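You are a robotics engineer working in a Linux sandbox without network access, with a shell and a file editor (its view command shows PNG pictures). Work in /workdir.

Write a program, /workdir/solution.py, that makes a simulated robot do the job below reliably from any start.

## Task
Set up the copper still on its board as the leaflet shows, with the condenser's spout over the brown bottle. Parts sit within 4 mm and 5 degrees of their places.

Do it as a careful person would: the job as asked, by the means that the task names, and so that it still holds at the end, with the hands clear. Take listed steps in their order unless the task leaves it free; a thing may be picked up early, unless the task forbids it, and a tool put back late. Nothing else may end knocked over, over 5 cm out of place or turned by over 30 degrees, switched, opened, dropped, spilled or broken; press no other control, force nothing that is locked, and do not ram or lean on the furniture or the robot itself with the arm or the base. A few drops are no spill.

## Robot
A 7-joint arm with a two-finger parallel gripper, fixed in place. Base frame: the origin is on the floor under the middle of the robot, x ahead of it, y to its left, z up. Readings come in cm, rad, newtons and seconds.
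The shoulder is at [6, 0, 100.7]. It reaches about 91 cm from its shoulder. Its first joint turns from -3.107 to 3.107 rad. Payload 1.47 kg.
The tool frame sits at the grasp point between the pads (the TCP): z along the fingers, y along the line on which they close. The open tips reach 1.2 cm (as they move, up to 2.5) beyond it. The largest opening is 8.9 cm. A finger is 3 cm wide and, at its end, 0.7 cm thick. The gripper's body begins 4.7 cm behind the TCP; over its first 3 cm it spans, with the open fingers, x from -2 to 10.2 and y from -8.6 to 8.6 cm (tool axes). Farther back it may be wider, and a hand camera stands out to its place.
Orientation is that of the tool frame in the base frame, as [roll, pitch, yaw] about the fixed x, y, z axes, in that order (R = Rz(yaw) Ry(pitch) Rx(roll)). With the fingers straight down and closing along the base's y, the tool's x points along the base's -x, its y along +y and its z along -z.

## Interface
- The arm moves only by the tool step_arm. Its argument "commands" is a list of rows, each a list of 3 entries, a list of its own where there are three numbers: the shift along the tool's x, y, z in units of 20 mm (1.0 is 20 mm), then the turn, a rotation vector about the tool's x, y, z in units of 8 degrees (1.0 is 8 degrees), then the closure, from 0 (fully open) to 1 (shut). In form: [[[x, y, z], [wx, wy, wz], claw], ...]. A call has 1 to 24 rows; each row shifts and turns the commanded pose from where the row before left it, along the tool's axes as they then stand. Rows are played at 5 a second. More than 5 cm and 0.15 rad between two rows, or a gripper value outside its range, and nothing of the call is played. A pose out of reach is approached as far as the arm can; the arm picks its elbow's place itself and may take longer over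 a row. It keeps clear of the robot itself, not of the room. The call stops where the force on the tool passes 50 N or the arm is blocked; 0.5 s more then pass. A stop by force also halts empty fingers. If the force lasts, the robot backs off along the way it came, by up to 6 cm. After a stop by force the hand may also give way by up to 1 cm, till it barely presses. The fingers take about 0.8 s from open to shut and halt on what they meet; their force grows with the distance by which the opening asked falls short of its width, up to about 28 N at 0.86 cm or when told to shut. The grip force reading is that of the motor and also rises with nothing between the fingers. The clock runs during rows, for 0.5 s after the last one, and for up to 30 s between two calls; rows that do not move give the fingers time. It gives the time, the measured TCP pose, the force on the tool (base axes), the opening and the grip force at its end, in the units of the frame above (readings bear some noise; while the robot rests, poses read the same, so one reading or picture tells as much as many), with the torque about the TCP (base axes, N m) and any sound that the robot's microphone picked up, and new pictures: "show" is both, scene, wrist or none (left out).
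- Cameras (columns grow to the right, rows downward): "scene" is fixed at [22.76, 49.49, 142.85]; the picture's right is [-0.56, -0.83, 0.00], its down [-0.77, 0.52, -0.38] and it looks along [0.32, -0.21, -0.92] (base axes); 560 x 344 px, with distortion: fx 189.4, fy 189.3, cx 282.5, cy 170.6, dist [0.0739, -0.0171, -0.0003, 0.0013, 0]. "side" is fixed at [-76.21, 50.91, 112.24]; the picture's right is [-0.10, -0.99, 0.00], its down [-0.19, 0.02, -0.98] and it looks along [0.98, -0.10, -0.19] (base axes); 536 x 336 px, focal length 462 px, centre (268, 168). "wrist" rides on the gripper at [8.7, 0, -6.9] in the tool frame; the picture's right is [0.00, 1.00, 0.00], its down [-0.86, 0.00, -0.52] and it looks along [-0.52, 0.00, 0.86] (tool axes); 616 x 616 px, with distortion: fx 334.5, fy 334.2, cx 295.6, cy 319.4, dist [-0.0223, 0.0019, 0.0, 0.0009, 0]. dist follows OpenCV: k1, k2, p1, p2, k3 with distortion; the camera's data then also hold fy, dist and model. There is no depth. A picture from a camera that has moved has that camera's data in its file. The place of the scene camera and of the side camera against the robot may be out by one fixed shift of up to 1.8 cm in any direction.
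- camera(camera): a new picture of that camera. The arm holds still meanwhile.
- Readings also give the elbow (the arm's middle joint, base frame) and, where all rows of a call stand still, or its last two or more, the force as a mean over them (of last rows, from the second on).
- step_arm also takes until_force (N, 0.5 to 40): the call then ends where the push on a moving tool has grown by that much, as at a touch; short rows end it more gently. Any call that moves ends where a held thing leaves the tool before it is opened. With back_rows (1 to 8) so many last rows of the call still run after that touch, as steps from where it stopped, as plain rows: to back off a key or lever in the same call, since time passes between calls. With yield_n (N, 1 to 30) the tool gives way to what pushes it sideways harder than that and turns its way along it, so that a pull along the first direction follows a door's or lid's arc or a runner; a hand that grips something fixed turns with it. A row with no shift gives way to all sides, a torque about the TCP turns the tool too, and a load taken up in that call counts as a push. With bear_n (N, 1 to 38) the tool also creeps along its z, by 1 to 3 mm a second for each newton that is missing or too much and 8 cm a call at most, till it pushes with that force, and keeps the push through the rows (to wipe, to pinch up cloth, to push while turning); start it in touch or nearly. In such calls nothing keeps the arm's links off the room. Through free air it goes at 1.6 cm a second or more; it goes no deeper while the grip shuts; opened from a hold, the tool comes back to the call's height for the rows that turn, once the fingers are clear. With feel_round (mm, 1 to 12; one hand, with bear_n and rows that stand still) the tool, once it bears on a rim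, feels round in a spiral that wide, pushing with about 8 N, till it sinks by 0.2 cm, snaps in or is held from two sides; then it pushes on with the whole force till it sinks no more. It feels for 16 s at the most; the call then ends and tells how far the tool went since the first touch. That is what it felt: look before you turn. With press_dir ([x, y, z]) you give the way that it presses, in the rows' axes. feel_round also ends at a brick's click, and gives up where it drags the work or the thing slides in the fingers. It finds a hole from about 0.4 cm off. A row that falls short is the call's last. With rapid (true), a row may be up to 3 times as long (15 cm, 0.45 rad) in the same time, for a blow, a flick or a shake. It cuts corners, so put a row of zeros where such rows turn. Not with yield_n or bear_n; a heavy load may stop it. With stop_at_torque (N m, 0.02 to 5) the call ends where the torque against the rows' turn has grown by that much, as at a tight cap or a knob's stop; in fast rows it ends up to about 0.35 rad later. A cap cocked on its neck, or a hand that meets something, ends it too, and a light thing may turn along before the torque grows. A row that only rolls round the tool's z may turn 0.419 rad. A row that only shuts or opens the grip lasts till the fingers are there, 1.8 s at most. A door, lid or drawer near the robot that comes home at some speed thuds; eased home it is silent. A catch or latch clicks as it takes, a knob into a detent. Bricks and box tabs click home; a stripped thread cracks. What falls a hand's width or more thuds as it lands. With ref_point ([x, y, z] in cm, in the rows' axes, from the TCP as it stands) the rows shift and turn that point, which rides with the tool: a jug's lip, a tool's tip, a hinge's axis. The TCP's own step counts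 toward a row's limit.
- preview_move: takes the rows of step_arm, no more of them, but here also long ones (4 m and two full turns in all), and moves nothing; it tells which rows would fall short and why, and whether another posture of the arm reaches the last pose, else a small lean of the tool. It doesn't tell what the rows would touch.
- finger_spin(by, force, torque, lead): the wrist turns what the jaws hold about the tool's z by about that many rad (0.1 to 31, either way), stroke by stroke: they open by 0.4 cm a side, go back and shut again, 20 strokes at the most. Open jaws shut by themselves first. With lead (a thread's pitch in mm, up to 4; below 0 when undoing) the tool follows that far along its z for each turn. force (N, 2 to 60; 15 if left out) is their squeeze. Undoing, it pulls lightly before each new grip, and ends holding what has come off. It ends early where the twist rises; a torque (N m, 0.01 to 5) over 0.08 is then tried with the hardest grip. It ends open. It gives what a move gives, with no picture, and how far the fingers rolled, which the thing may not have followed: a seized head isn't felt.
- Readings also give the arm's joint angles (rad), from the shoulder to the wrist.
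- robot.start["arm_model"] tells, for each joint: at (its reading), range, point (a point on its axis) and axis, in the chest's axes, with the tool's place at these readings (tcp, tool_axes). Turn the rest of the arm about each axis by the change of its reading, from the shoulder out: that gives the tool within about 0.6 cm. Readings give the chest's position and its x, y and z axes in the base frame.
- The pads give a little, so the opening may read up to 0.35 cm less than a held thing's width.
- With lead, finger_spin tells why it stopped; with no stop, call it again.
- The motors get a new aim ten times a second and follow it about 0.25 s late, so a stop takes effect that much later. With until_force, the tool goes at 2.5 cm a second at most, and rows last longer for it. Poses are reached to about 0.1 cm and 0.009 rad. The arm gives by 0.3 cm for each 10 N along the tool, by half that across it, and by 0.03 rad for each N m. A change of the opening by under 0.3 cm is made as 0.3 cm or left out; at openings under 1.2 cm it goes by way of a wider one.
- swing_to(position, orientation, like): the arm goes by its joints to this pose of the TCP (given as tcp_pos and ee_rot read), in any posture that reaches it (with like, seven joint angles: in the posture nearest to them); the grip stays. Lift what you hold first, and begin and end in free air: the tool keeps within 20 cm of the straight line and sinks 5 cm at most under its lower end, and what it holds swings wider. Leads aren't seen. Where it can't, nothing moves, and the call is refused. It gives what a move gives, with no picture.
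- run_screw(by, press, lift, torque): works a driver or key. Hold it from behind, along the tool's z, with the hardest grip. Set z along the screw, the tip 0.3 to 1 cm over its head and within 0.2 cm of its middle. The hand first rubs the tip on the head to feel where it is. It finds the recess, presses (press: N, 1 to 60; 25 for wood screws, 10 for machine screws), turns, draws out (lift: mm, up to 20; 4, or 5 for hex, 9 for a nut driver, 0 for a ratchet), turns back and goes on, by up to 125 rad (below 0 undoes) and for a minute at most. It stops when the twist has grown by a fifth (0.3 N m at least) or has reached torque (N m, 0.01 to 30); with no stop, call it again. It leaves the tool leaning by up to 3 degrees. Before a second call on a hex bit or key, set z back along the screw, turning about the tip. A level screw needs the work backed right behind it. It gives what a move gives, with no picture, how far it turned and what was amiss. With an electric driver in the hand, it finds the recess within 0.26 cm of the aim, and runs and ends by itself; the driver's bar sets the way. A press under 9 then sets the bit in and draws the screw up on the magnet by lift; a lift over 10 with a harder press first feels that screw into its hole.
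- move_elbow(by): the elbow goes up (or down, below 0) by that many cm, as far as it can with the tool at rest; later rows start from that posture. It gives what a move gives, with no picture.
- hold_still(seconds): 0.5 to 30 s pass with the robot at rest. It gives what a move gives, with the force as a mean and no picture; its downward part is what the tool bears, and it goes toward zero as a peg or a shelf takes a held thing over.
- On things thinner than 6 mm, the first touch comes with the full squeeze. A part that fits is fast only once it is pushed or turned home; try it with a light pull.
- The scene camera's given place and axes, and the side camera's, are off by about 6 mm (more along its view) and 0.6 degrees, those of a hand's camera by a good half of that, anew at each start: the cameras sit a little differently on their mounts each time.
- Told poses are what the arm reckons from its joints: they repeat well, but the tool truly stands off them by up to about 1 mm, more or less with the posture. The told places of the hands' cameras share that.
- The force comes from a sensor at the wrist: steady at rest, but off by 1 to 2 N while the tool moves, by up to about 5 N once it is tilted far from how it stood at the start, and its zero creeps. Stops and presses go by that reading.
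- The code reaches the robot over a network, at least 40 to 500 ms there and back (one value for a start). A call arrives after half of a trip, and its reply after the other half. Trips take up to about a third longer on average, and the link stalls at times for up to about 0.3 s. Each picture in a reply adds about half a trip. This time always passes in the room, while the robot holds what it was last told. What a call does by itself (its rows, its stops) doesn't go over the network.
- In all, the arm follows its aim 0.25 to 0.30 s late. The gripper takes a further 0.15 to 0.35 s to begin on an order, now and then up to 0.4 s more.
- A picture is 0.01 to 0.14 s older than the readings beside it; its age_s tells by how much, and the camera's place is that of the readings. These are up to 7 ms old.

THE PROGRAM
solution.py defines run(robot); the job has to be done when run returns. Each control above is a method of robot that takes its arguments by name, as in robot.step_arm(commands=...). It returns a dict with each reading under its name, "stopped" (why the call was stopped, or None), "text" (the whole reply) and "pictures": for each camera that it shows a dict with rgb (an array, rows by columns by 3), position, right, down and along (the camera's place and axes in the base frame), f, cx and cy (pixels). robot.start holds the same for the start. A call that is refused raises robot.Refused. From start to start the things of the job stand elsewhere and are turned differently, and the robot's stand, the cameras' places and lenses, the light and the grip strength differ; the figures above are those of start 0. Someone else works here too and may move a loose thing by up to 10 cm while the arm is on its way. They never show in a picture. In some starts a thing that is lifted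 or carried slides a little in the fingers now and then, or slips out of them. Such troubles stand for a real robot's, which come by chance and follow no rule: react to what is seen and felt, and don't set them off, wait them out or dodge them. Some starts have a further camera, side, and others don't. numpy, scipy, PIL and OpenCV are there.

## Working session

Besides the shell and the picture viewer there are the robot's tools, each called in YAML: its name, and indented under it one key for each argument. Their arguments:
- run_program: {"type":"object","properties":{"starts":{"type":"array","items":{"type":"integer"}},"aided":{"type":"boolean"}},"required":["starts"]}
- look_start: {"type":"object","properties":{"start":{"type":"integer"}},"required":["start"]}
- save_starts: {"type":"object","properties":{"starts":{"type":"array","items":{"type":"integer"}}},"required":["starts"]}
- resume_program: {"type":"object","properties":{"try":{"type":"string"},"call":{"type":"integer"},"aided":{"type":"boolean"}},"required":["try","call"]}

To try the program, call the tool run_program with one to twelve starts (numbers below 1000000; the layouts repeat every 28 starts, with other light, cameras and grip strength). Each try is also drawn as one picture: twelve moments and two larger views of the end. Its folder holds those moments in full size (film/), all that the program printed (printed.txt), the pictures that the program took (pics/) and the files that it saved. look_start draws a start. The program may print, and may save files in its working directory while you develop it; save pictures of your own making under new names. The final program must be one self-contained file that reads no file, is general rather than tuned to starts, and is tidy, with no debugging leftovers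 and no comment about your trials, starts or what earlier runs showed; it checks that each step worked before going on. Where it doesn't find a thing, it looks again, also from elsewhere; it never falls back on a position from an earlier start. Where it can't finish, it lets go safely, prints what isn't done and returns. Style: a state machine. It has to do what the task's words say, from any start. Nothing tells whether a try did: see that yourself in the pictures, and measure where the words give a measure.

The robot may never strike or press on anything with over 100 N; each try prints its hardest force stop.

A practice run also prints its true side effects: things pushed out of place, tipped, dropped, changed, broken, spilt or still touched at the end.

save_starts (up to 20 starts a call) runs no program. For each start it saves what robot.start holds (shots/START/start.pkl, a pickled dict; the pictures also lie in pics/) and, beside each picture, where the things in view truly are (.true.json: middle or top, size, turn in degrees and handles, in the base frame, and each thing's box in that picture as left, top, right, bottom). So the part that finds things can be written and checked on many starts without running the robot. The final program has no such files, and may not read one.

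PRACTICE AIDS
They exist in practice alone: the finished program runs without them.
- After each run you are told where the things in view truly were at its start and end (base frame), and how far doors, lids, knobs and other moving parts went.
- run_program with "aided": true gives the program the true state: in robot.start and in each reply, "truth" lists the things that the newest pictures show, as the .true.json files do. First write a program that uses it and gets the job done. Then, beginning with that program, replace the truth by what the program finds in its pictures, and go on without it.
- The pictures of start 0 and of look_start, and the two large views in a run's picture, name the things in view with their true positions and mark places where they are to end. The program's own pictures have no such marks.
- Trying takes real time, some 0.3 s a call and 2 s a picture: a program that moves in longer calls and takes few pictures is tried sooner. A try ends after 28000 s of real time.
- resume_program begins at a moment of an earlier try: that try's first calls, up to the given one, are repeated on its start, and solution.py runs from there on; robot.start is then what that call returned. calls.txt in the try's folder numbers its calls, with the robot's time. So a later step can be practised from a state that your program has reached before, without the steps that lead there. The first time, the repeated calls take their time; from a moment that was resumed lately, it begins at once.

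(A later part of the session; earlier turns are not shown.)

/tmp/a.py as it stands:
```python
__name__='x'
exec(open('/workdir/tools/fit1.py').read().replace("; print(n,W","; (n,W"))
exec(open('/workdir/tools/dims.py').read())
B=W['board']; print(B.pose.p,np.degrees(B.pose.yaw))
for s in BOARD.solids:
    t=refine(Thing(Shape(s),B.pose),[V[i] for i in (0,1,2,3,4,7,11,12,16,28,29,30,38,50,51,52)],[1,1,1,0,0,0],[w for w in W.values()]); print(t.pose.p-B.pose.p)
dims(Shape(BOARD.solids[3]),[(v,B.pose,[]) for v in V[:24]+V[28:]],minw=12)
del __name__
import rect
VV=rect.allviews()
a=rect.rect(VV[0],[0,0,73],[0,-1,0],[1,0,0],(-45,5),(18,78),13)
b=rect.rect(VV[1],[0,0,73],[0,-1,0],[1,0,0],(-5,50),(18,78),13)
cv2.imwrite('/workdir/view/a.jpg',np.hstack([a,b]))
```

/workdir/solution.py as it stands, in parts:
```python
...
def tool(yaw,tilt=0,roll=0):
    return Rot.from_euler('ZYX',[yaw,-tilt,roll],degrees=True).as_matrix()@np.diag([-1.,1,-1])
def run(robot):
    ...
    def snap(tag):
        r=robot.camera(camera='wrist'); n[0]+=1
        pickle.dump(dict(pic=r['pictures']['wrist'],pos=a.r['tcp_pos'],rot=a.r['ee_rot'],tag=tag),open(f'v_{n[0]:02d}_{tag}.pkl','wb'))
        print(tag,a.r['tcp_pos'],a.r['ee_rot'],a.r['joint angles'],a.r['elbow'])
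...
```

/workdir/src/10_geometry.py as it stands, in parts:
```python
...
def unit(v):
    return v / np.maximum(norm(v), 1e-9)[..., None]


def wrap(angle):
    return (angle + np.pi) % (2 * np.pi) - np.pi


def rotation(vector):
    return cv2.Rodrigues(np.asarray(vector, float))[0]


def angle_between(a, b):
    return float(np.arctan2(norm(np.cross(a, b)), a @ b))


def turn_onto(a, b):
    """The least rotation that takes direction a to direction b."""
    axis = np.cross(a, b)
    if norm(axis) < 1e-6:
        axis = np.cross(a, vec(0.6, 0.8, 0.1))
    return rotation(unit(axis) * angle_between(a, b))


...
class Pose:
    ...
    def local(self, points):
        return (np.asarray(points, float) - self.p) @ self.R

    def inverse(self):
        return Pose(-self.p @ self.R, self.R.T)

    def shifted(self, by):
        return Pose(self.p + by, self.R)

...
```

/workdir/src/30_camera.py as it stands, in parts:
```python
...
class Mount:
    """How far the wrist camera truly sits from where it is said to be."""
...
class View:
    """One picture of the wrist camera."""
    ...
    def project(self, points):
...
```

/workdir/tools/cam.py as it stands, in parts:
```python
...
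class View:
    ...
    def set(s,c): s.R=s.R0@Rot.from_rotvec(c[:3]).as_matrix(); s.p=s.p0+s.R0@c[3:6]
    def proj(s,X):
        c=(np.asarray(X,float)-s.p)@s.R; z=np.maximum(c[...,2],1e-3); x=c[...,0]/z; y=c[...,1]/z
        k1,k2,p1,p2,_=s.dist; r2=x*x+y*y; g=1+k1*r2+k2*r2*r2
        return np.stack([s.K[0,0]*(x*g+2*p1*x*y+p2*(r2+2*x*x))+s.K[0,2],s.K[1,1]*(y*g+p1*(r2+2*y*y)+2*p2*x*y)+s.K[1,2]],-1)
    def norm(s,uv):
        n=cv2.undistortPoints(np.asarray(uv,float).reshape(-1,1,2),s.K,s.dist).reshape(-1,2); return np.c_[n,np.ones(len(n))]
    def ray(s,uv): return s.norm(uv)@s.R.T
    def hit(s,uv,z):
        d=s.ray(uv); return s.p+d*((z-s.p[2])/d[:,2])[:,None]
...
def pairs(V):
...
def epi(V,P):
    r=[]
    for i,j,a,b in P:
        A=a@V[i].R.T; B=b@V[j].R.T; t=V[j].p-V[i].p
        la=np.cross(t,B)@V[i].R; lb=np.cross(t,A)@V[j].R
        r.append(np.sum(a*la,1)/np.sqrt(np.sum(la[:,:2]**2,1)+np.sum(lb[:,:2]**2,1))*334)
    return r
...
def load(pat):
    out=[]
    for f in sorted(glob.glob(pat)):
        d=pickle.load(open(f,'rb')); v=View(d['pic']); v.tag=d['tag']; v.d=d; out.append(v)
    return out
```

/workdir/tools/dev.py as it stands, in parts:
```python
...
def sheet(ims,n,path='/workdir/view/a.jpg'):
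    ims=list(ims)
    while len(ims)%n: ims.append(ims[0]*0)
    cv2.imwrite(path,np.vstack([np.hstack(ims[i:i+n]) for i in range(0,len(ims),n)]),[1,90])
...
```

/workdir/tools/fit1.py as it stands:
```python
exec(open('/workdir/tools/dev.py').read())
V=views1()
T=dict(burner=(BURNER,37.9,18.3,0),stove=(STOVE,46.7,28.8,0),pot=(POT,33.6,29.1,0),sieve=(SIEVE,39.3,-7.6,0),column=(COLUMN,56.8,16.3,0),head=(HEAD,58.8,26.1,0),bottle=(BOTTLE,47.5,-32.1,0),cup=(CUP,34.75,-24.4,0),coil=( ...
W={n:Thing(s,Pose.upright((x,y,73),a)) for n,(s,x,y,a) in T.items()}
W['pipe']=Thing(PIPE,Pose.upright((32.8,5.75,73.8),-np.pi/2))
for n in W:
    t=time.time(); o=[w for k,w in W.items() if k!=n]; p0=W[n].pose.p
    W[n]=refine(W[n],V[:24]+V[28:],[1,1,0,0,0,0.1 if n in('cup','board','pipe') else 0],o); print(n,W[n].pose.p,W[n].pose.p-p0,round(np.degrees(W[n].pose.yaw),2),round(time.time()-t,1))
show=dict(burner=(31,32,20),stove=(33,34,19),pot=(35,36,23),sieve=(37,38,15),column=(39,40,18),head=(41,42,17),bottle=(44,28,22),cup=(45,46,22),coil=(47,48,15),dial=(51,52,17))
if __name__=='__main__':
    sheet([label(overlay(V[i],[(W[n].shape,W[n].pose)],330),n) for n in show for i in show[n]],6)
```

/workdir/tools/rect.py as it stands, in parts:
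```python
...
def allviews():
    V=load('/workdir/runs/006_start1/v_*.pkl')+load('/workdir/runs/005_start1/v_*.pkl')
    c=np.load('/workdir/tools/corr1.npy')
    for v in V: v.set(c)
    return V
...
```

View /workdir/view/a.jpg

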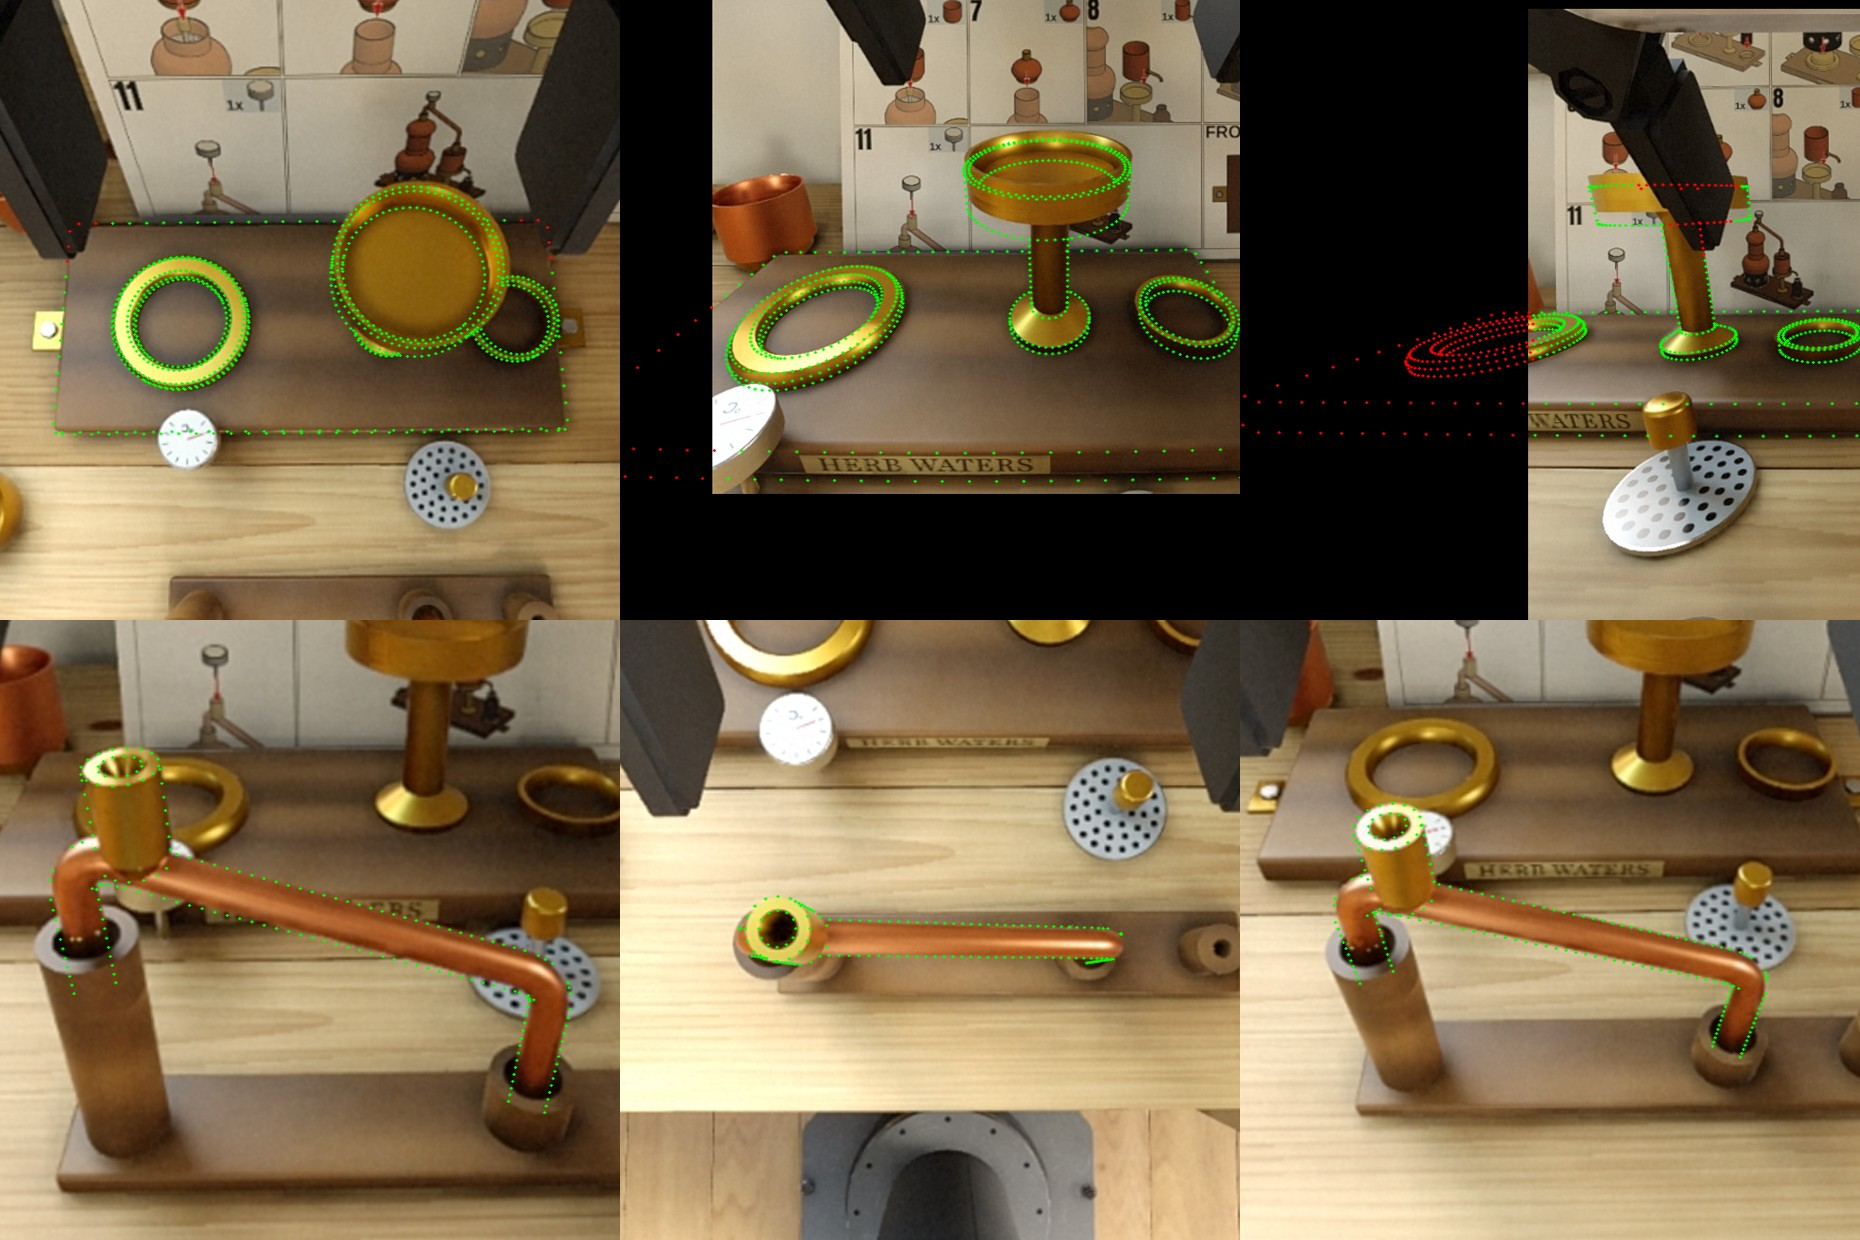

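```bash
cd /workdir; sed -i 's/^del __name__/sys.path.insert(0,"\/workdir\/tools")/' /tmp/a.py; cat >> /tmp/a.py <<'E'
# triangulate features to get the leaflet's plane
import cam
VS=VV[:14]+VV[28:31]
P=cam.pairs(VS); X=[]
for (i,j,a,b),r in zip(P,cam.epi(VS,P)):
    A=unit(a@VS[i].R.T);Bb=unit(b@VS[j].R.T);t=VS[j].p-VS[i].p; n=np.cross(A,Bb); s=np.sum(np.cross(t,Bb)*n,1)/np.sum(n*n,1)
    ok=(abs(r)<1)&(norm(n)>.2)&(s>5); X.append(VS[i].p+A[ok]*s[ok,None])
X=np.vstack(X); print(len(X),np.median(X[abs(X[:,2]-73)<.6,2]))
L=X[(X[:,0]>54)&(X[:,2]>76)&(X[:,1]<10)&(X[:,1]>-32)]
for _ in range(5):
    c=np.linalg.lstsq(np.c_[L[:,1],L[:,2]-73,L[:,0]*0+1],L[:,0],rcond=None)[0]; r=abs(L[:,0]-np.c_[L[:,1],L[:,2]-73,L[:,0]*0+1]@c); L=L[r<max(2.5*np.median(r),.3)]
print(c.round(3),len(L),L.min(0),L.max(0))
E
python3 /tmp/a.py
```

```text
[48.3  -0.44 73.  ] -0.08271579177879572
[-0.01  0.27 -0.13]
[-0.02 -0.06  0.05]
[0.01 0.07 0.09]
[-0.03  0.02  0.07]
  s0 limb (1.99,-7.78)->(1.98,-7.80) q0.59;  s0 limb (0.88,-6.52)->(0.88,-6.52) q0.64;  s0 limb (0.88,-6.01)->(0.88,-6.01) q0.61;  s0 limb (0.88,-5.52)->(0.88,-5.52) q0.53;  s0 limb (0.88,-4.84)->(0.87,-4.84) q0.46;  s0 limb (0.88,-4.19)->(0.87,-4.19) q0.52;  s0 limb (0.88,-3.51)->(0.88,-3.51) q0.67;  s0 limb (0.88,-2.56)->(0.88,-2.56) q0.54;  s0 limb (3.43,-0.35)->(3.42,-0.35) q0.46;  s0 limb (3.50,-0.02)->(3.49,-0.02) q0.53;  s0 limb (3.17,0.49)->(3.16,0.37) q0.36;  s0 limb (3.50,0.94)->(3.51,0.94) q0.61;  s0 rim (0.88,-6.85)->(0.88,-6.81) q0.67;  s0 rim (2.00,-8.00)->(1.94,-8.07) q0.40;  s0 rim (2.00,-7.62)->(2.01,-7.63) q0.67;  s0 rim (3.05,0.00)->(3.02,0.06) q0.31;  s0 rim (3.30,1.10)->(3.31,1.11) q0.40;  s0 rim (3.50,-0.50)->(3.50,-0.42) q0.51;  s0 rim (3.50,1.10)->(3.51,1.09) q0.57;
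3030 73.18342110559229
[ 0.01  0.33 54.71] 1609 [ 55.55 -30.83  76.02] [62.78  9.58 98.63]
```

View /workdir/view/a.jpg

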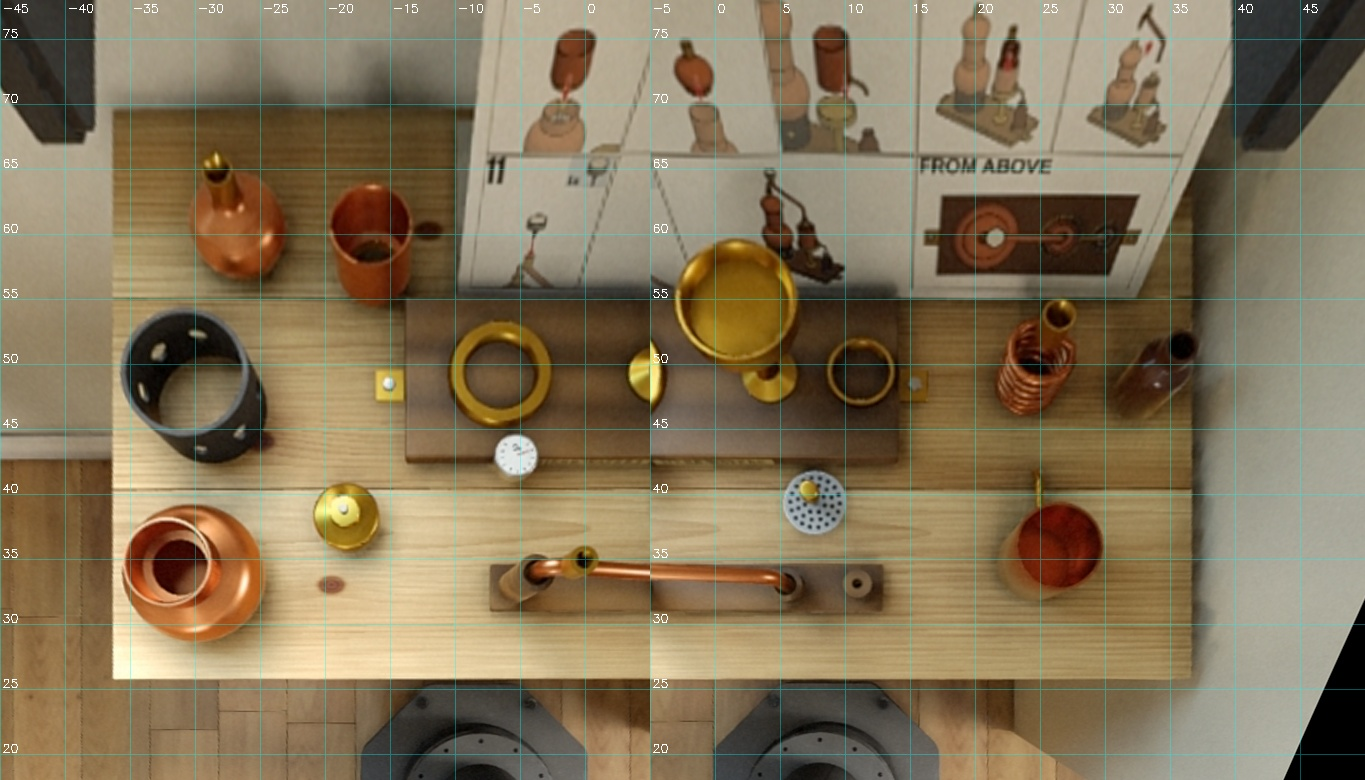

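```bash
cd /workdir/src; cat > 60_arm.py <<'E'


# ---------------------------------------------------------------------------
# The arm
# ---------------------------------------------------------------------------

OPEN = 8.87
FINGERS_DOWN = np.diag([1.0, -1.0, -1.0])


def hand_pose(point, heading, tilt=0.0):
    """The camera's side of the hand faces heading, and the fingers lean that way by tilt."""
    return Pose(point, rotation(UP * heading) @ rotation(vec(0, -tilt, 0)) @ FINGERS_DOWN)


def heading_of(pose):
    return Pose(R=turn_onto(pose.axis, -UP) @ pose.R).yaw


class Kinematics:
    """The arm's joints, with the elbow kept straight above the line to the wrist."""

    MOVING = [0, 1, 3, 4, 5, 6]

    def __init__(self, start):
        model = start["arm_model"]
        chest = Pose(start["chest position"], np.array(start["chest axes"]).T)
        self.at, self.range = np.array(model["at"]), np.array(model["range"])
        self.points = chest(model["point"])
        self.axes = unit(np.array(model["axis"]) @ chest.R.T)
        self.tool = chest @ Pose(model["tcp"], np.array(model["tool_axes"]).T)
        self.shoulder = self.points[1]
        self.stretch = norm(self.points[3] - self.shoulder) + norm(self.points[5] - self.points[3])

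    def azimuth(self, point):
        return np.arctan2(point[..., 1] - self.shoulder[1], point[..., 0] - self.shoulder[0])

    def forward(self, joints):
        """For rows of joint angles: the TCP, the tool's axes, and each joint's point and axis."""
        R, p = np.tile(np.eye(3), (len(joints), 1, 1)), np.zeros((len(joints), 3))
        points, axes = [], []
        for point, axis, angle in zip(self.points, self.axes, (joints - self.at).T):
            points.append(R @ point + p)
            axes.append(R @ axis)
            K = np.cross(np.eye(3), axis)
            R = R @ (np.eye(3) + np.sin(angle)[:, None, None] * K + (1 - np.cos(angle))[:, None, None] * (K @ K))
            p = points[-1] - R @ point
        return R @ self.tool.p + p, R @ self.tool.R, np.stack(points, 1), np.stack(axes, 1)

    def solve(self, places, frames):
        """Joint angles for tool poses, and by how much (cm) each is within comfortable reach."""
        joints = np.tile(vec(0, 0.3, 0, 1.8, 0, 1.3, 0), (len(places), 1))
        joints[:, 0] = self.azimuth(places - 25 * frames[:, :, 2])
        joints[:, 6] = wrap(joints[:, 0] - np.arctan2(-frames[:, 0, 1] - frames[:, 2, 2] * 0, frames[:, 1, 1] * -1) * -1)
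        for _ in range(14):
            p, R, points, axes = self.forward(joints)
            miss = np.c_[places - p, 20 * Rotation.from_matrix(frames @ R.transpose(0, 2, 1)).as_rotvec()]
            J = np.concatenate([np.cross(axes, p[:, None] - points), 20 * axes], 2)[:, self.MOVING]
            step = np.linalg.solve(J @ J.transpose(0, 2, 1) + np.eye(6), J @ miss[..., None])[..., 0]
            joints[:, self.MOVING] += step * np.minimum(1, 0.5 / np.abs(step).max(1, initial=1e-9))[:, None]
        joints[:, 6] = wrap(joints[:, 6])
        spare = np.minimum.reduce([
            self.stretch - norm(points[:, 5] - self.shoulder) - 0.5,
            20 * (np.minimum(joints - self.range[:, 0], self.range[:, 1] - joints).min(1) - 0.15),
            20 * (joints[:, 5] - 0.3),
            20 * (1.5 - np.abs(joints[:, 4]))])
        return joints, np.where(norm(miss) < 0.1, spare, -1.0), points, axes

    def between(self, a, b, spacing=3.0, turning=0.12):
        """Poses on the straight way from a to b, turning the way round that the last joint allows."""
        bearing = self.azimuth(a.p), self.azimuth(b.p)
        twist = (wrap(heading_of(b) - bearing[1]) + wrap(bearing[1] - bearing[0])
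                 - wrap(heading_of(a) - bearing[0]))
        if norm(b.p - a.p) < 15 and abs(wrap(twist)) < 0.3:
            twist = wrap(twist)
        count = int(np.ceil(max(norm(b.p - a.p) / spacing,
                                np.hypot(twist, angle_between(a.axis, b.axis)) / turning, 1e-6)))
        return [Pose(a.p + s * (b.p - a.p),
                     turn_onto(-UP, unit(a.axis + s * (b.axis - a.axis)))
                     @ hand_pose(UP, heading_of(a) + s * twist).R)
                for s in np.arange(1, count + 1) / count]


class Arm:
    """Sends moves to the robot and keeps its last readings."""

    def __init__(self, robot):
        self.robot, self.kin, self.mount = robot, Kinematics(robot.start), Mount()
        self.read(robot.start)
        self.aim = self.pose
        self.opening = OPEN

    def read(self, reply):
        self.reply = reply
        self.pose = Pose(reply["tcp_pos"], Rotation.from_euler("xyz", reply["ee_rot"]).as_matrix())
        self.width = reply["grip_width"]
        self.force = vec(*reply["wrist_force"])
        self.joints = vec(*reply["joint angles"])
        if reply["stopped"]:
            self.aim = self.pose
        return not reply["stopped"]

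    def follow(self, poses, **options):
        """Go through the poses; False if the robot stopped short."""
        claw = float(np.clip(1 - self.opening / OPEN, 0, 1))
        for first in range(0, len(poses), 24):
            rows = []
            for pose in poses[first:first + 24]:
                step = self.aim.inverse() @ pose
                rows.append([(step.p / 2).tolist(), (Rotation.from_matrix(step.R).as_rotvec() / rad(8)).tolist(), claw])
                self.aim = pose
            if not self.read(self.robot.step_arm(commands=rows, **options)):
                return False
        return True

    def grip(self, opening):
        self.opening = float(np.clip(opening, 0, OPEN))
        return self.follow([self.aim])

    def look(self):
        picture = self.robot.camera(camera="wrist")["pictures"]["wrist"]
        return View(picture, self.pose, self.width, self.mount)
E
python3 - <<'E'
s=open('/workdir/src/60_arm.py').read()
s=s.replace("wrap(joints[:, 0] - np.arctan2(-frames[:, 0, 1] - frames[:, 2, 2] * 0, frames[:, 1, 1] * -1) * -1)","wrap(joints[:, 0] - np.arctan2(frames[:, 0, 1], -frames[:, 1, 1]))")
open('/workdir/src/60_arm.py','w').write(s)
E
cd /workdir; cat > /tmp/a.py <<'E'
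exec(open('/workdir/tools/dev.py').read())
st=pickle.load(open('/workdir/shots/0/start.pkl','rb')); K=Kinematics(st); print(K.stretch,K.shoulder)
P=[hand_pose((r,0,z),rad(h),rad(t)) for r,z,h,t in [(36,78,0,0),(30,78,0,0),(30,78,0,30),(50,78,0,30),(50,78,90,30),(50,78,150,0),(76,78,0,0),(90,78,0,40),(90,78,0,45),(72,105,0,0),(72,105,0,20),(36,110,-60,30),(50,78,90,45),(50,78,170,30)]]
t=time.time(); q,sp,_,_=K.solve(np.array([p.p for p in P]),np.array([p.R for p in P])); print(time.time()-t)
for a,b,p in zip(q,sp,P): print(p.p,round(np.degrees(heading_of(p))),a,round(b,2))
E
python3 /tmp/a.py
cat src/[1-6]*.py > solution.py; cat >> solution.py <<'E'
import pickle
def run(robot):
    a=Arm(robot); n=[0]
    def rep(tag):
        q=a.kin.solve(a.aim.p[None],a.aim.R[None])[0][0]
        print(tag,a.reply['time_s'],(a.pose.p-a.aim.p).round(2),(Rotation.from_matrix(a.pose.R@a.aim.R.T).as_rotvec()*1000).round(),'dq',(a.joints-q).round(2),a.force,a.reply['stopped'] or '')
    def snap(tag):
        r=robot.camera(camera='wrist'); n[0]+=1
        pickle.dump(dict(pic=r['pictures']['wrist'],pos=a.reply['tcp_pos'],rot=a.reply['ee_rot'],tag=tag),open(f'v_{n[0]:02d}_{tag}.pkl','wb'))
    def go(p,h,t): a.follow(a.kin.between(a.aim,hand_pose(p,rad(h),rad(t)))); rep(f'go{p,h,t}')
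    go((38,0,108),0,20)
    a.read(robot.hold_still(seconds=1)); rep('hold')
    a.read(robot.move_elbow(by=20)); rep('elbow')
    for p,h,t,s in [((46,18,108),0,55,1),((50,24,100),20,50,1),((44,-25,108),-80,40,1),((36,-28,102),-60,45,1),((48,20,104),90,40,1),((40,0,100),150,0,0),((40,0,100),-150,0,0),((40,0,100),0,0,0)]:
        go(p,h,t)
        if s: snap('room')
    a.read(robot.hold_still(seconds=1)); rep('hold')
    for k in range(4):
        a.follow([a.aim.shifted(vec(0.03,0.03,-0.03))]); rep('small')
    for k in range(3):
        a.follow([a.aim.shifted(vec(-0.05,-0.05,0.05))]); rep('small-')
    q=a.kin.solve(a.aim.p[None],a.aim.R[None])[0][0]
    a.read(robot.swing_to(position=a.aim.p.tolist(),orientation=Rotation.from_matrix(a.aim.R).as_euler('xyz').tolist(),like=q.tolist())); rep('swing'); print(a.reply['text'])
    go((45,20,90),30,20); go((45,-20,90),-30,20); go((40,0,100),0,0)
E
```

```text
64.88709194877576 [  5.98  -0.   100.69]
0.0058023929595947266
[36.  0. 78.] 0 [ 0.   -0.15  0.    2.85 -0.    0.44 -0.  ] 2.73
[30.  0. 78.] 0 [-0.   -0.37  0.    3.05 -0.    0.46 -0.  ] -0.87
[30.  0. 78.] 0 [-0.   -0.15  0.    3.39 -0.   -0.63 -0.  ] -18.52
[50.  0. 78.] 0 [-0.    0.23  0.    2.75 -0.   -0.36  0.  ] -13.11
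[50.  0. 78.] 90 [-0.2   0.33  0.    2.25  0.73  0.83 -2.34] 10.53
[50.  0. 78.] 150 [ 0.    0.24  0.    2.36 -0.    0.55 -2.62] 4.92
[76.  0. 78.] 0 [ 0.    1.06  0.    0.95 -0.    1.13  0.  ] 1.93
[90.  0. 78.] 0 [ 0.    1.26  0.    0.89  0.    0.29 -0.  ] -0.28
[90.  0. 78.] 0 [ 0.    1.25  0.    0.99  0.    0.12 -0.  ] -3.57
[ 72.   0. 105.] 0 [0.   0.93 0.   0.4  0.   1.8  0.  ] -1.0
[ 72.   0. 105.] 0 [ 0.    0.36  0.    1.45  0.    0.98 -0.  ] 8.13
[ 36.   0. 110.] -60 [ 0.4  -0.75  0.    2.39 -0.52  1.45  1.5 ] 12.39
[50.  0. 78.] 90 [-0.32  0.44  0.    2.15  0.88  1.06 -2.53] 7.39
[50.  0. 78.] 170 [-0.04  0.57  0.    1.8   0.07  1.29 -3.04] -2.73
```

run_program:
  starts: [1]

```text
start 1: the program ran to its end; ended at 61 s after 31 calls; force stops 0; side effects: none; picture: runs/007_start1/film.png
truly, at the start (base frame, cm): spirit burner middle [37.9, 18.3, 75.1], turned 3.0 degrees; stove ring middle [46.7, 28.8, 75.8], turned 91.0 degrees; copper pot middle [33.6, 29.1, 76.9], turned -97.0 degrees; herb sieve middle [39.3, -7.6, 74.8], turned 48.0 degrees; herb column middle [56.8, 16.3, 75.6], turned 151.0 degrees; onion head middle [58.8, 26.1, 76.6], turned -102.0 degrees; receiver bottle middle [47.5, -32.1, 76.6], turned 1.0 degrees; condenser cup middle [36.8, -24.4, 76.3], turned 0.0 degrees; cooling coil middle [48.4, -23.7, 77.5], turned 63.0 degrees; swan neck pipe middle [32.8, -0.1, 79.7], turned -90.0 degrees; dial thermometer middle [41.7, 6.1, 74.8], turned 92.0 degrees; still leaflet middle [61.6, -11.0, 87.5], turned -90.0 degrees
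truly, at the end (base frame, cm): spirit burner middle [37.9, 18.3, 75.1], turned 3.0 degrees; stove ring middle [46.7, 28.8, 75.8], turned 91.0 degrees; copper pot middle [33.6, 29.1, 76.9], turned -97.0 degrees; herb sieve middle [39.3, -7.6, 74.8], turned 48.0 degrees; herb column middle [56.8, 16.3, 75.6], turned 151.0 degrees; onion head middle [58.8, 26.1, 76.6], turned -102.0 degrees; receiver bottle middle [47.5, -32.1, 76.6], turned 1.0 degrees; condenser cup middle [36.8, -24.4, 76.3], turned 0.0 degrees; cooling coil middle [48.4, -23.7, 77.5], turned 63.0 degrees; swan neck pipe middle [32.8, -0.1, 79.7], turned -90.0 degrees; dial thermometer middle [41.7, 6.1, 74.8], turned 92.0 degrees; still leaflet middle [61.6, -11.0, 87.5], turned -90.0 degrees
truly, parts that move: kettle lid turns from 0 (shut) to 82 (open) degrees: -0 at the start, -0 to -0 on the way, -0 at the end; kettle switch turns from 0 (shut) to 14 (open) degrees: 0 at the start, 0 to 0 on the way, 0 at the end
(44, -25, 108), -80, 40) 17.3 [-0.06  0.    0.05] [ 0. -1. -1.] dq [-0.39 -0.03  0.33  0.02  0.15 -0.08 -0.11] [ 0.1 -0.7  0.8] 
go((36, -28, 102), -60, 45) 19.0 [-0.1  -0.05  0.06] [ 2.  3. -3.] dq [ 0.02 -0.   -0.02 -0.   -0.02  0.02  0.01] [-0.4 -0.5  0.5] 
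go((48, 20, 104), 90, 40) 25.7 [ 0.05 -0.01 -0.01] [ 3. -1. -1.] dq [ 0.66 -0.04 -0.61  0.01 -0.11 -0.08  0.08] [ 0.4  0.7 -0.2] 
go((40, 0, 100), 150, 0) 28.9 [-0.01  0.01  0.01] [ 0. -3. -3.] dq [ 0.67 -0.1  -0.56 -0.01 -0.3   0.05  0.28] [0.  0.1 0.5] 
go((40, 0, 100), -150, 0) 38.9 [0.   0.05 0.  ] [-3. -2. -7.] dq [-0.36 -0.03  0.31 -0.    0.15  0.01 -0.13] [-0.2 -0.1  0. ] 
go((40, 0, 100), 0, 0) 44.0 [ 0.04 -0.03  0.  ] [-2.  0.  0.] dq [ 0.15 -0.   -0.13 -0.   -0.06  0.    0.06] [ 0.  -0.2  0.1] 
hold 45.6 [ 0.03 -0.03 -0.01] [-2.  2. -3.] dq [ 0.15 -0.   -0.13 -0.   -0.06  0.    0.06] [ 0.1 -0.1  0. ] 
small 46.5 [ 0.   -0.06  0.02] [-2.  2. -3.] dq [ 0.15 -0.   -0.13 -0.   -0.06  0.    0.06] [0. 0. 0.] 
small 47.3 [0.03 0.08 0.02] [-2.  2. -3.] dq [ 0.15 -0.   -0.13 -0.   -0.06  0.    0.06] [ 0.1 -0.1 -0.1] 
small 48.1 [-0.03  0.03 -0.02] [-2.  2. -3.] dq [ 0.15 -0.   -0.13 -0.   -0.06  0.    0.06] [ 0.1 -0.3  0.1] 
small 49.0 [-0.06  0.    0.01] [-2.  2. -3.] dq [ 0.15 -0.   -0.13 -0.   -0.06  0.    0.06] [ 0.1 -0.2  0.3] 
small- 49.9 [-0.01  0.05 -0.04] [-2.  2. -3.] dq [ 0.15 -0.   -0.13 -0.   -0.06  0.    0.06] [ 0.1 -0.2 -0.1] 
small- 50.7 [-0.05  0.04  0.01] [-2.  2. -3.] dq [ 0.15 -0.   -0.13 -0.   -0.06  0.    0.06] [ 0.1 -0.1  0. ] 
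small- 51.5 [-0.02 -0.06  0.07] [-2.  2. -3.] dq [ 0.15 -0.   -0.13 -0.   -0.06  0.    0.06] [ 0.1 -0.1  0.2] 
swing 52.6 [-0.03  0.   -0.02] [-0.  2. -3.] dq [ 0.02  0.   -0.02 -0.   -0.01  0.    0.01] [ 0.2 -0.2  0.1] 
time_s: 52.6
tcp_pos: [39.94, -0.03, 100.01]
ee_rot: [-3.142, 0.002, -0.003]
wrist_force: [0.2, -0.2, 0.1]
torque: [0.02, 0.02, 0.0]
grip_width: 8.87
grip_force: 0.0
joint angles: [0.019, -0.464, -0.016, 2.388, -0.009, 1.22, 0.012]
elbow: [-2.43, -0.2, 129.21]
chest position: [-0.0, 0.01, 100.71]
chest axes: [[1.0, 0.0, 0.0], [0.0, 1.0, 0.0], [0.0, 0.0, 1.0]]
go((45, 20, 90), 30, 20) 55.0 [-0.04  0.06  0.01] [-1. -1.  1.] dq [-0.17 -0.    0.18 -0.    0.08  0.   -0.06] [0.2 0.4 0.2] 
go((45, -20, 90), -30, 20) 58.5 [-0.04 -0.01 -0.01] [ 0. -2.  1.] dq [ 0.13 -0.   -0.14  0.   -0.06  0.    0.05] [-0.2  0.2 -0.4] 
go((40, 0, 100), 0, 0) 60.9 [-0.02  0.07  0.02] [-2. -2.  3.] dq [-0.05 -0.    0.04  0.    0.02 -0.   -0.02] [-0.1 -0.3  0. ]
```

```bash
cd /workdir; cat $(ls -d runs/* | tail -1)/printed.txt | head -22
```

```text
go((38, 0, 108), 0, 20) 6.7 [-0.03  0.04 -0.03] [-1.  0. -3.] dq [ 0.11 -0.   -0.07  0.   -0.08  0.    0.08] [ 0.1  0.6 -0.1] 
hold 8.3 [-0.04  0.03 -0.03] [-3.  0.  1.] dq [ 0.11 -0.   -0.07  0.   -0.08  0.    0.08] [0.  0.5 0. ] 
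elbow 9.2 [-0.04  0.03 -0.02] [-3.  0.  1.] dq [ 0.11 -0.   -0.07  0.   -0.08  0.    0.08] [ 0.1  0.4 -0.1] 
go((46, 18, 108), 0, 55) 11.3 [ 0.03  0.01 -0.01] [-0.  4. -7.] dq [-0.62 -0.14  0.59  0.08  0.89 -0.24 -0.63] [0.5 0.8 0.5] 
go((50, 24, 100), 20, 50) 12.9 [ 0.02 -0.03  0.03] [ 1. -1.  0.] dq [-0.44 -0.07  0.55  0.14  1.03 -0.12 -0.86] [0.5 1.  0.8] 
go((44, -25, 108), -80, 40) 17.3 [-0.06  0.    0.05] [ 0. -1. -1.] dq [-0.39 -0.03  0.33  0.02  0.15 -0.08 -0.11] [ 0.1 -0.7  0.8] 
go((36, -28, 102), -60, 45) 19.0 [-0.1  -0.05  0.06] [ 2.  3. -3.] dq [ 0.02 -0.   -0.02 -0.   -0.02  0.02  0.01] [-0.4 -0.5  0.5] 
go((48, 20, 104), 90, 40) 25.7 [ 0.05 -0.01 -0.01] [ 3. -1. -1.] dq [ 0.66 -0.04 -0.61  0.01 -0.11 -0.08  0.08] [ 0.4  0.7 -0.2] 
go((40, 0, 100), 150, 0) 28.9 [-0.01  0.01  0.01] [ 0. -3. -3.] dq [ 0.67 -0.1  -0.56 -0.01 -0.3   0.05  0.28] [0.  0.1 0.5] 
go((40, 0, 100), -150, 0) 38.9 [0.   0.05 0.  ] [-3. -2. -7.] dq [-0.36 -0.03  0.31 -0.    0.15  0.01 -0.13] [-0.2 -0.1  0. ] 
go((40, 0, 100), 0, 0) 44.0 [ 0.04 -0.03  0.  ] [-2.  0.  0.] dq [ 0.15 -0.   -0.13 -0.   -0.06  0.    0.06] [ 0.  -0.2  0.1] 
hold 45.6 [ 0.03 -0.03 -0.01] [-2.  2. -3.] dq [ 0.15 -0.   -0.13 -0.   -0.06  0.    0.06] [ 0.1 -0.1  0. ] 
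small 46.5 [ 0.   -0.06  0.02] [-2.  2. -3.] dq [ 0.15 -0.   -0.13 -0.   -0.06  0.    0.06] [0. 0. 0.] 
small 47.3 [0.03 0.08 0.02] [-2.  2. -3.] dq [ 0.15 -0.   -0.13 -0.   -0.06  0.    0.06] [ 0.1 -0.1 -0.1] 
small 48.1 [-0.03  0.03 -0.02] [-2.  2. -3.] dq [ 0.15 -0.   -0.13 -0.   -0.06  0.    0.06] [ 0.1 -0.3  0.1] 
small 49.0 [-0.06  0.    0.01] [-2.  2. -3.] dq [ 0.15 -0.   -0.13 -0.   -0.06  0.    0.06] [ 0.1 -0.2  0.3] 
small- 49.9 [-0.01  0.05 -0.04] [-2.  2. -3.] dq [ 0.15 -0.   -0.13 -0.   -0.06  0.    0.06] [ 0.1 -0.2 -0.1] 
small- 50.7 [-0.05  0.04  0.01] [-2.  2. -3.] dq [ 0.15 -0.   -0.13 -0.   -0.06  0.    0.06] [ 0.1 -0.1  0. ] 
small- 51.5 [-0.02 -0.06  0.07] [-2.  2. -3.] dq [ 0.15 -0.   -0.13 -0.   -0.06  0.    0.06] [ 0.1 -0.1  0.2] 
swing 52.6 [-0.03  0.   -0.02] [-0.  2. -3.] dq [ 0.02  0.   -0.02 -0.   -0.01  0.    0.01] [ 0.2 -0.2  0.1] 
time_s: 52.6
tcp_pos: [39.94, -0.03, 100.01]
```

```bash
cd /workdir; python3 - <<'E'
import sys; sys.path.insert(0,'/workdir/tools')
from rect import *
V=load('/workdir/runs/007_start1/v_*.pkl'); c=np.load('tools/corr1.npy')
for v in V: v.set(c); print(v.p)
W=allviews()
def draw(v):
    im=v.rgb[:,:,::-1].copy()
    def line(a,b,col):
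        P=np.linspace(a,b,80); P=P[((P-v.p)@v.R[:,2])>5]; 
        for u in v.proj(P):
            if abs(u).max()<2000: cv2.circle(im,(int(u[0]),int(u[1])),1,col,-1)
    line([10,-37.5,91],[72,-37.5,91],(0,0,255)); line([10,-37.5,88],[72,-37.5,88],(0,0,255)); line([70.5,-40,73],[70.5,60,73],(0,255,0))
    line([66,0,90],[66,70,90],(255,0,0)); line([63.7,-32,102],[63.7,10,102],(0,255,255))
    return im
cv2.imwrite('view/a.jpg',np.vstack([np.hstack([draw(v) for v in V[:3]]),np.hstack([draw(v) for v in V[3:]+[W[14]]])]),[1,88])
E
```

```text
[ 45.41807536  17.78095567 118.97678872]
[ 50.37921867  23.85453341 110.95612281]
[ 44.05042239 -27.36616275 118.71821791]
[ 36.39064312 -29.35053912 112.95629286]
[ 48.20808466  22.21428584 114.70809342]
```

View /workdir/view/a.jpg

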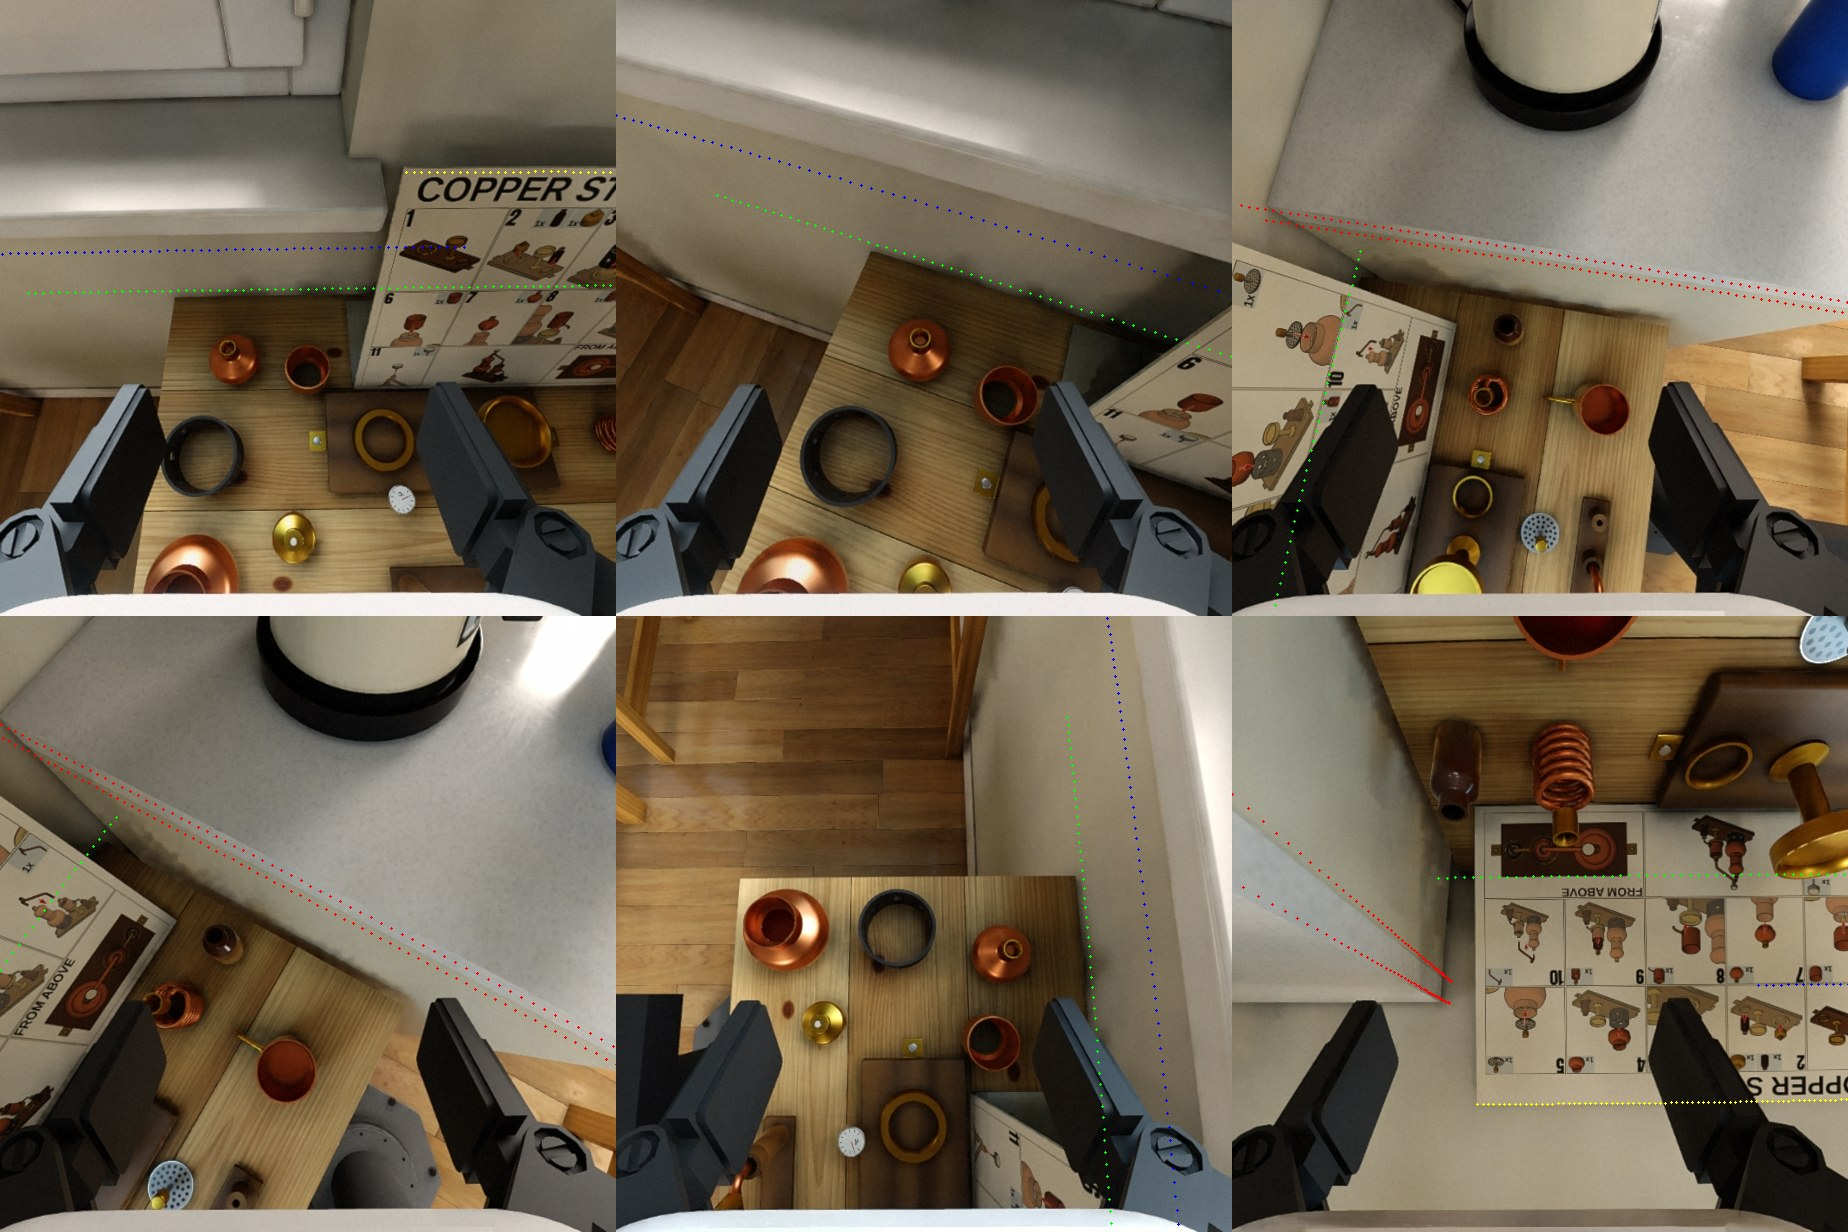

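```bash
cd /workdir; python3 - <<'E'
import sys; sys.path.insert(0,'/workdir/tools')
from rect import *
V=load('/workdir/runs/007_start1/v_*.pkl'); c=np.load('tools/corr1.npy')
for v in V: v.set(c)
W=allviews()
def tri(obs,ax):
    A=[];b=[]
    for v,uv in obs:
        d=v.ray([uv])[0][ax]; n=np.array([-d[1],d[0]])/np.linalg.norm(d); A.append(n); b.append(n@v.p[ax])
    x=np.linalg.lstsq(np.array(A),np.array(b),rcond=None)[0]; return x.round(2),(np.array(A)@x-b).round(2)
print('sill bottom',tri([(V[0],(300,232)),(V[1],(300,179)),(V[4],(515,200)),(W[23],(615-230,615-(100+47)))],[0,2]))
print('sill top',tri([(V[0],(300,207)),(V[1],(300,143)),(V[4],(545,200)),(W[23],(615-230,615-(100+28)))],[0,2]))
print('sill end',V[0].hit([(384,210),(378,160),(350,157)],93))
print('counter/wall',V[2].hit([(40,208),(100,5),(615,312)],91),V[3].hit([(0,105),(615,435)],91))
print('counter front',V[2].hit([(440,345)],73),V[2].hit([(440,345),(610,318)],70))
print('leaflet foot',V[1].hit([(455,325),(545,352)],73),V[0].hit([(347,298)],73))
E
cat > /tmp/a.py <<'E'
exec(open('/workdir/tools/dev.py').read())
ims=[]
for s,c in((0,'side'),(1,'side'),(1,'scene'),(10,'scene'),(15,'side'),(22,'side')):
    st=pickle.load(open(f'/workdir/shots/{s}/start.pkl','rb')); K=Kinematics(st); tool=Pose(st['tcp_pos'],Rotation.from_euler('xyz',st['ee_rot']).as_matrix())
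    v=View(st['pictures'][c],tool,8.87,Mount()); p,R,pts,ax=K.forward(np.array([st['joint angles']]))
    cen=v.project(tool(vec(0,0,-12))); sc=v.K[0,0]/norm(tool.p-v.pose.p); k=11/sc
    M=np.array([[k,0,220-k*cen[0]],[0,k,240-k*cen[1]]]); im=cv2.warpAffine(v.rgb[:,:,::-1].copy(),M,(440,440),flags=cv2.INTER_CUBIC)
    def ball(X,r):
        u=v.project(X)@M[:,:2].T+M[:,2]; cv2.circle(im,(int(u[0]),int(u[1])),int(r*k*v.K[0,0]/v.pose.local(X)[2]),(0,0,255),1)
    for z,r in((-13,4),(-17,4.3),(-21,4.3),(-25,4.6)): ball(tool(vec(0,0,z)),r)
    ball(tool(vec(8.7,0,-6.9)),2); ball(tool(vec(0,7,-5)),1.5); ball(tool(vec(0,-7,-5)),1.5); ball(tool.p,.5)
    ball(pts[0,5],6); ball(pts[0,5]-10*ax[0,4],5.5);ball(pts[0,5]-20*ax[0,4],5.5); ball(pts[0,5]+6*ax[0,5],2)
    ims.append(im)
sheet(ims,3)
E
python3 /tmp/a.py
```

```text
sill bottom (array([59.93, 99.42]), array([-0.66, -0.09,  0.71,  0.05]))
sill top (array([ 59.73, 101.75]), array([-0.93,  0.09,  0.81,  0.05]))
sill end [[68.37857023  8.85569148 93.        ]
 [75.248083    8.66817062 93.        ]
 [75.73687933 11.64017024 93.        ]]
counter/wall [[ 69.09161899 -37.73707077  91.        ]
 [ 69.55290728 -59.96642635  91.        ]
 [ 17.91366178 -36.64067187  91.        ]] [[ 69.19122462 -37.72763207  91.        ]
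 [ 17.67457595 -37.26042525  91.        ]]
counter front [[ 25.09813659 -33.96338208  73.        ]] [[ 23.85449981 -34.39628737  70.        ]
 [ -1.14268745 -42.615943    70.        ]]
leaflet foot [[68.08572755 10.19476836 73.        ]
 [68.33852248 -0.42520638 73.        ]] [[68.86056953  9.75619771 73.        ]]Traceback (most recent call last):
  File "/tmp/a.py", line 12, in <module>
    ball(pts[0,5],6); ball(pts[0,5]-10*ax[0,4],5.5);ball(pts[0,5]-20*ax[0,4],5.5); ball(pts[0,5]+6*ax[0,5],2)
                      ~~~~^^^^^^^^^^^^^^^^^^^^^^^^^
  File "/tmp/a.py", line 9, in ball
    u=v.project(X)@M[:,:2].T+M[:,2]; cv2.circle(im,(int(u[0]),int(u[1])),int(r*k*v.K[0,0]/v.pose.local(X)[2]),(0,0,255),1)
                                     ~~~~~~~~~~^^^^^^^^^^^^^^^^^^^^^^^^^^^^^^^^^^^^^^^^^^^^^^^^^^^^^^^^^^^^^^^^^^^^^^^^^^^
cv2.error: OpenCV(4.12.0) /io/opencv/modules/imgproc/src/drawing.cpp:1912: error: (-215:Assertion failed) radius >= 0 && thickness <= MAX_THICKNESS && 0 <= shift && shift <= XY_SHIFT in function 'circle'
```

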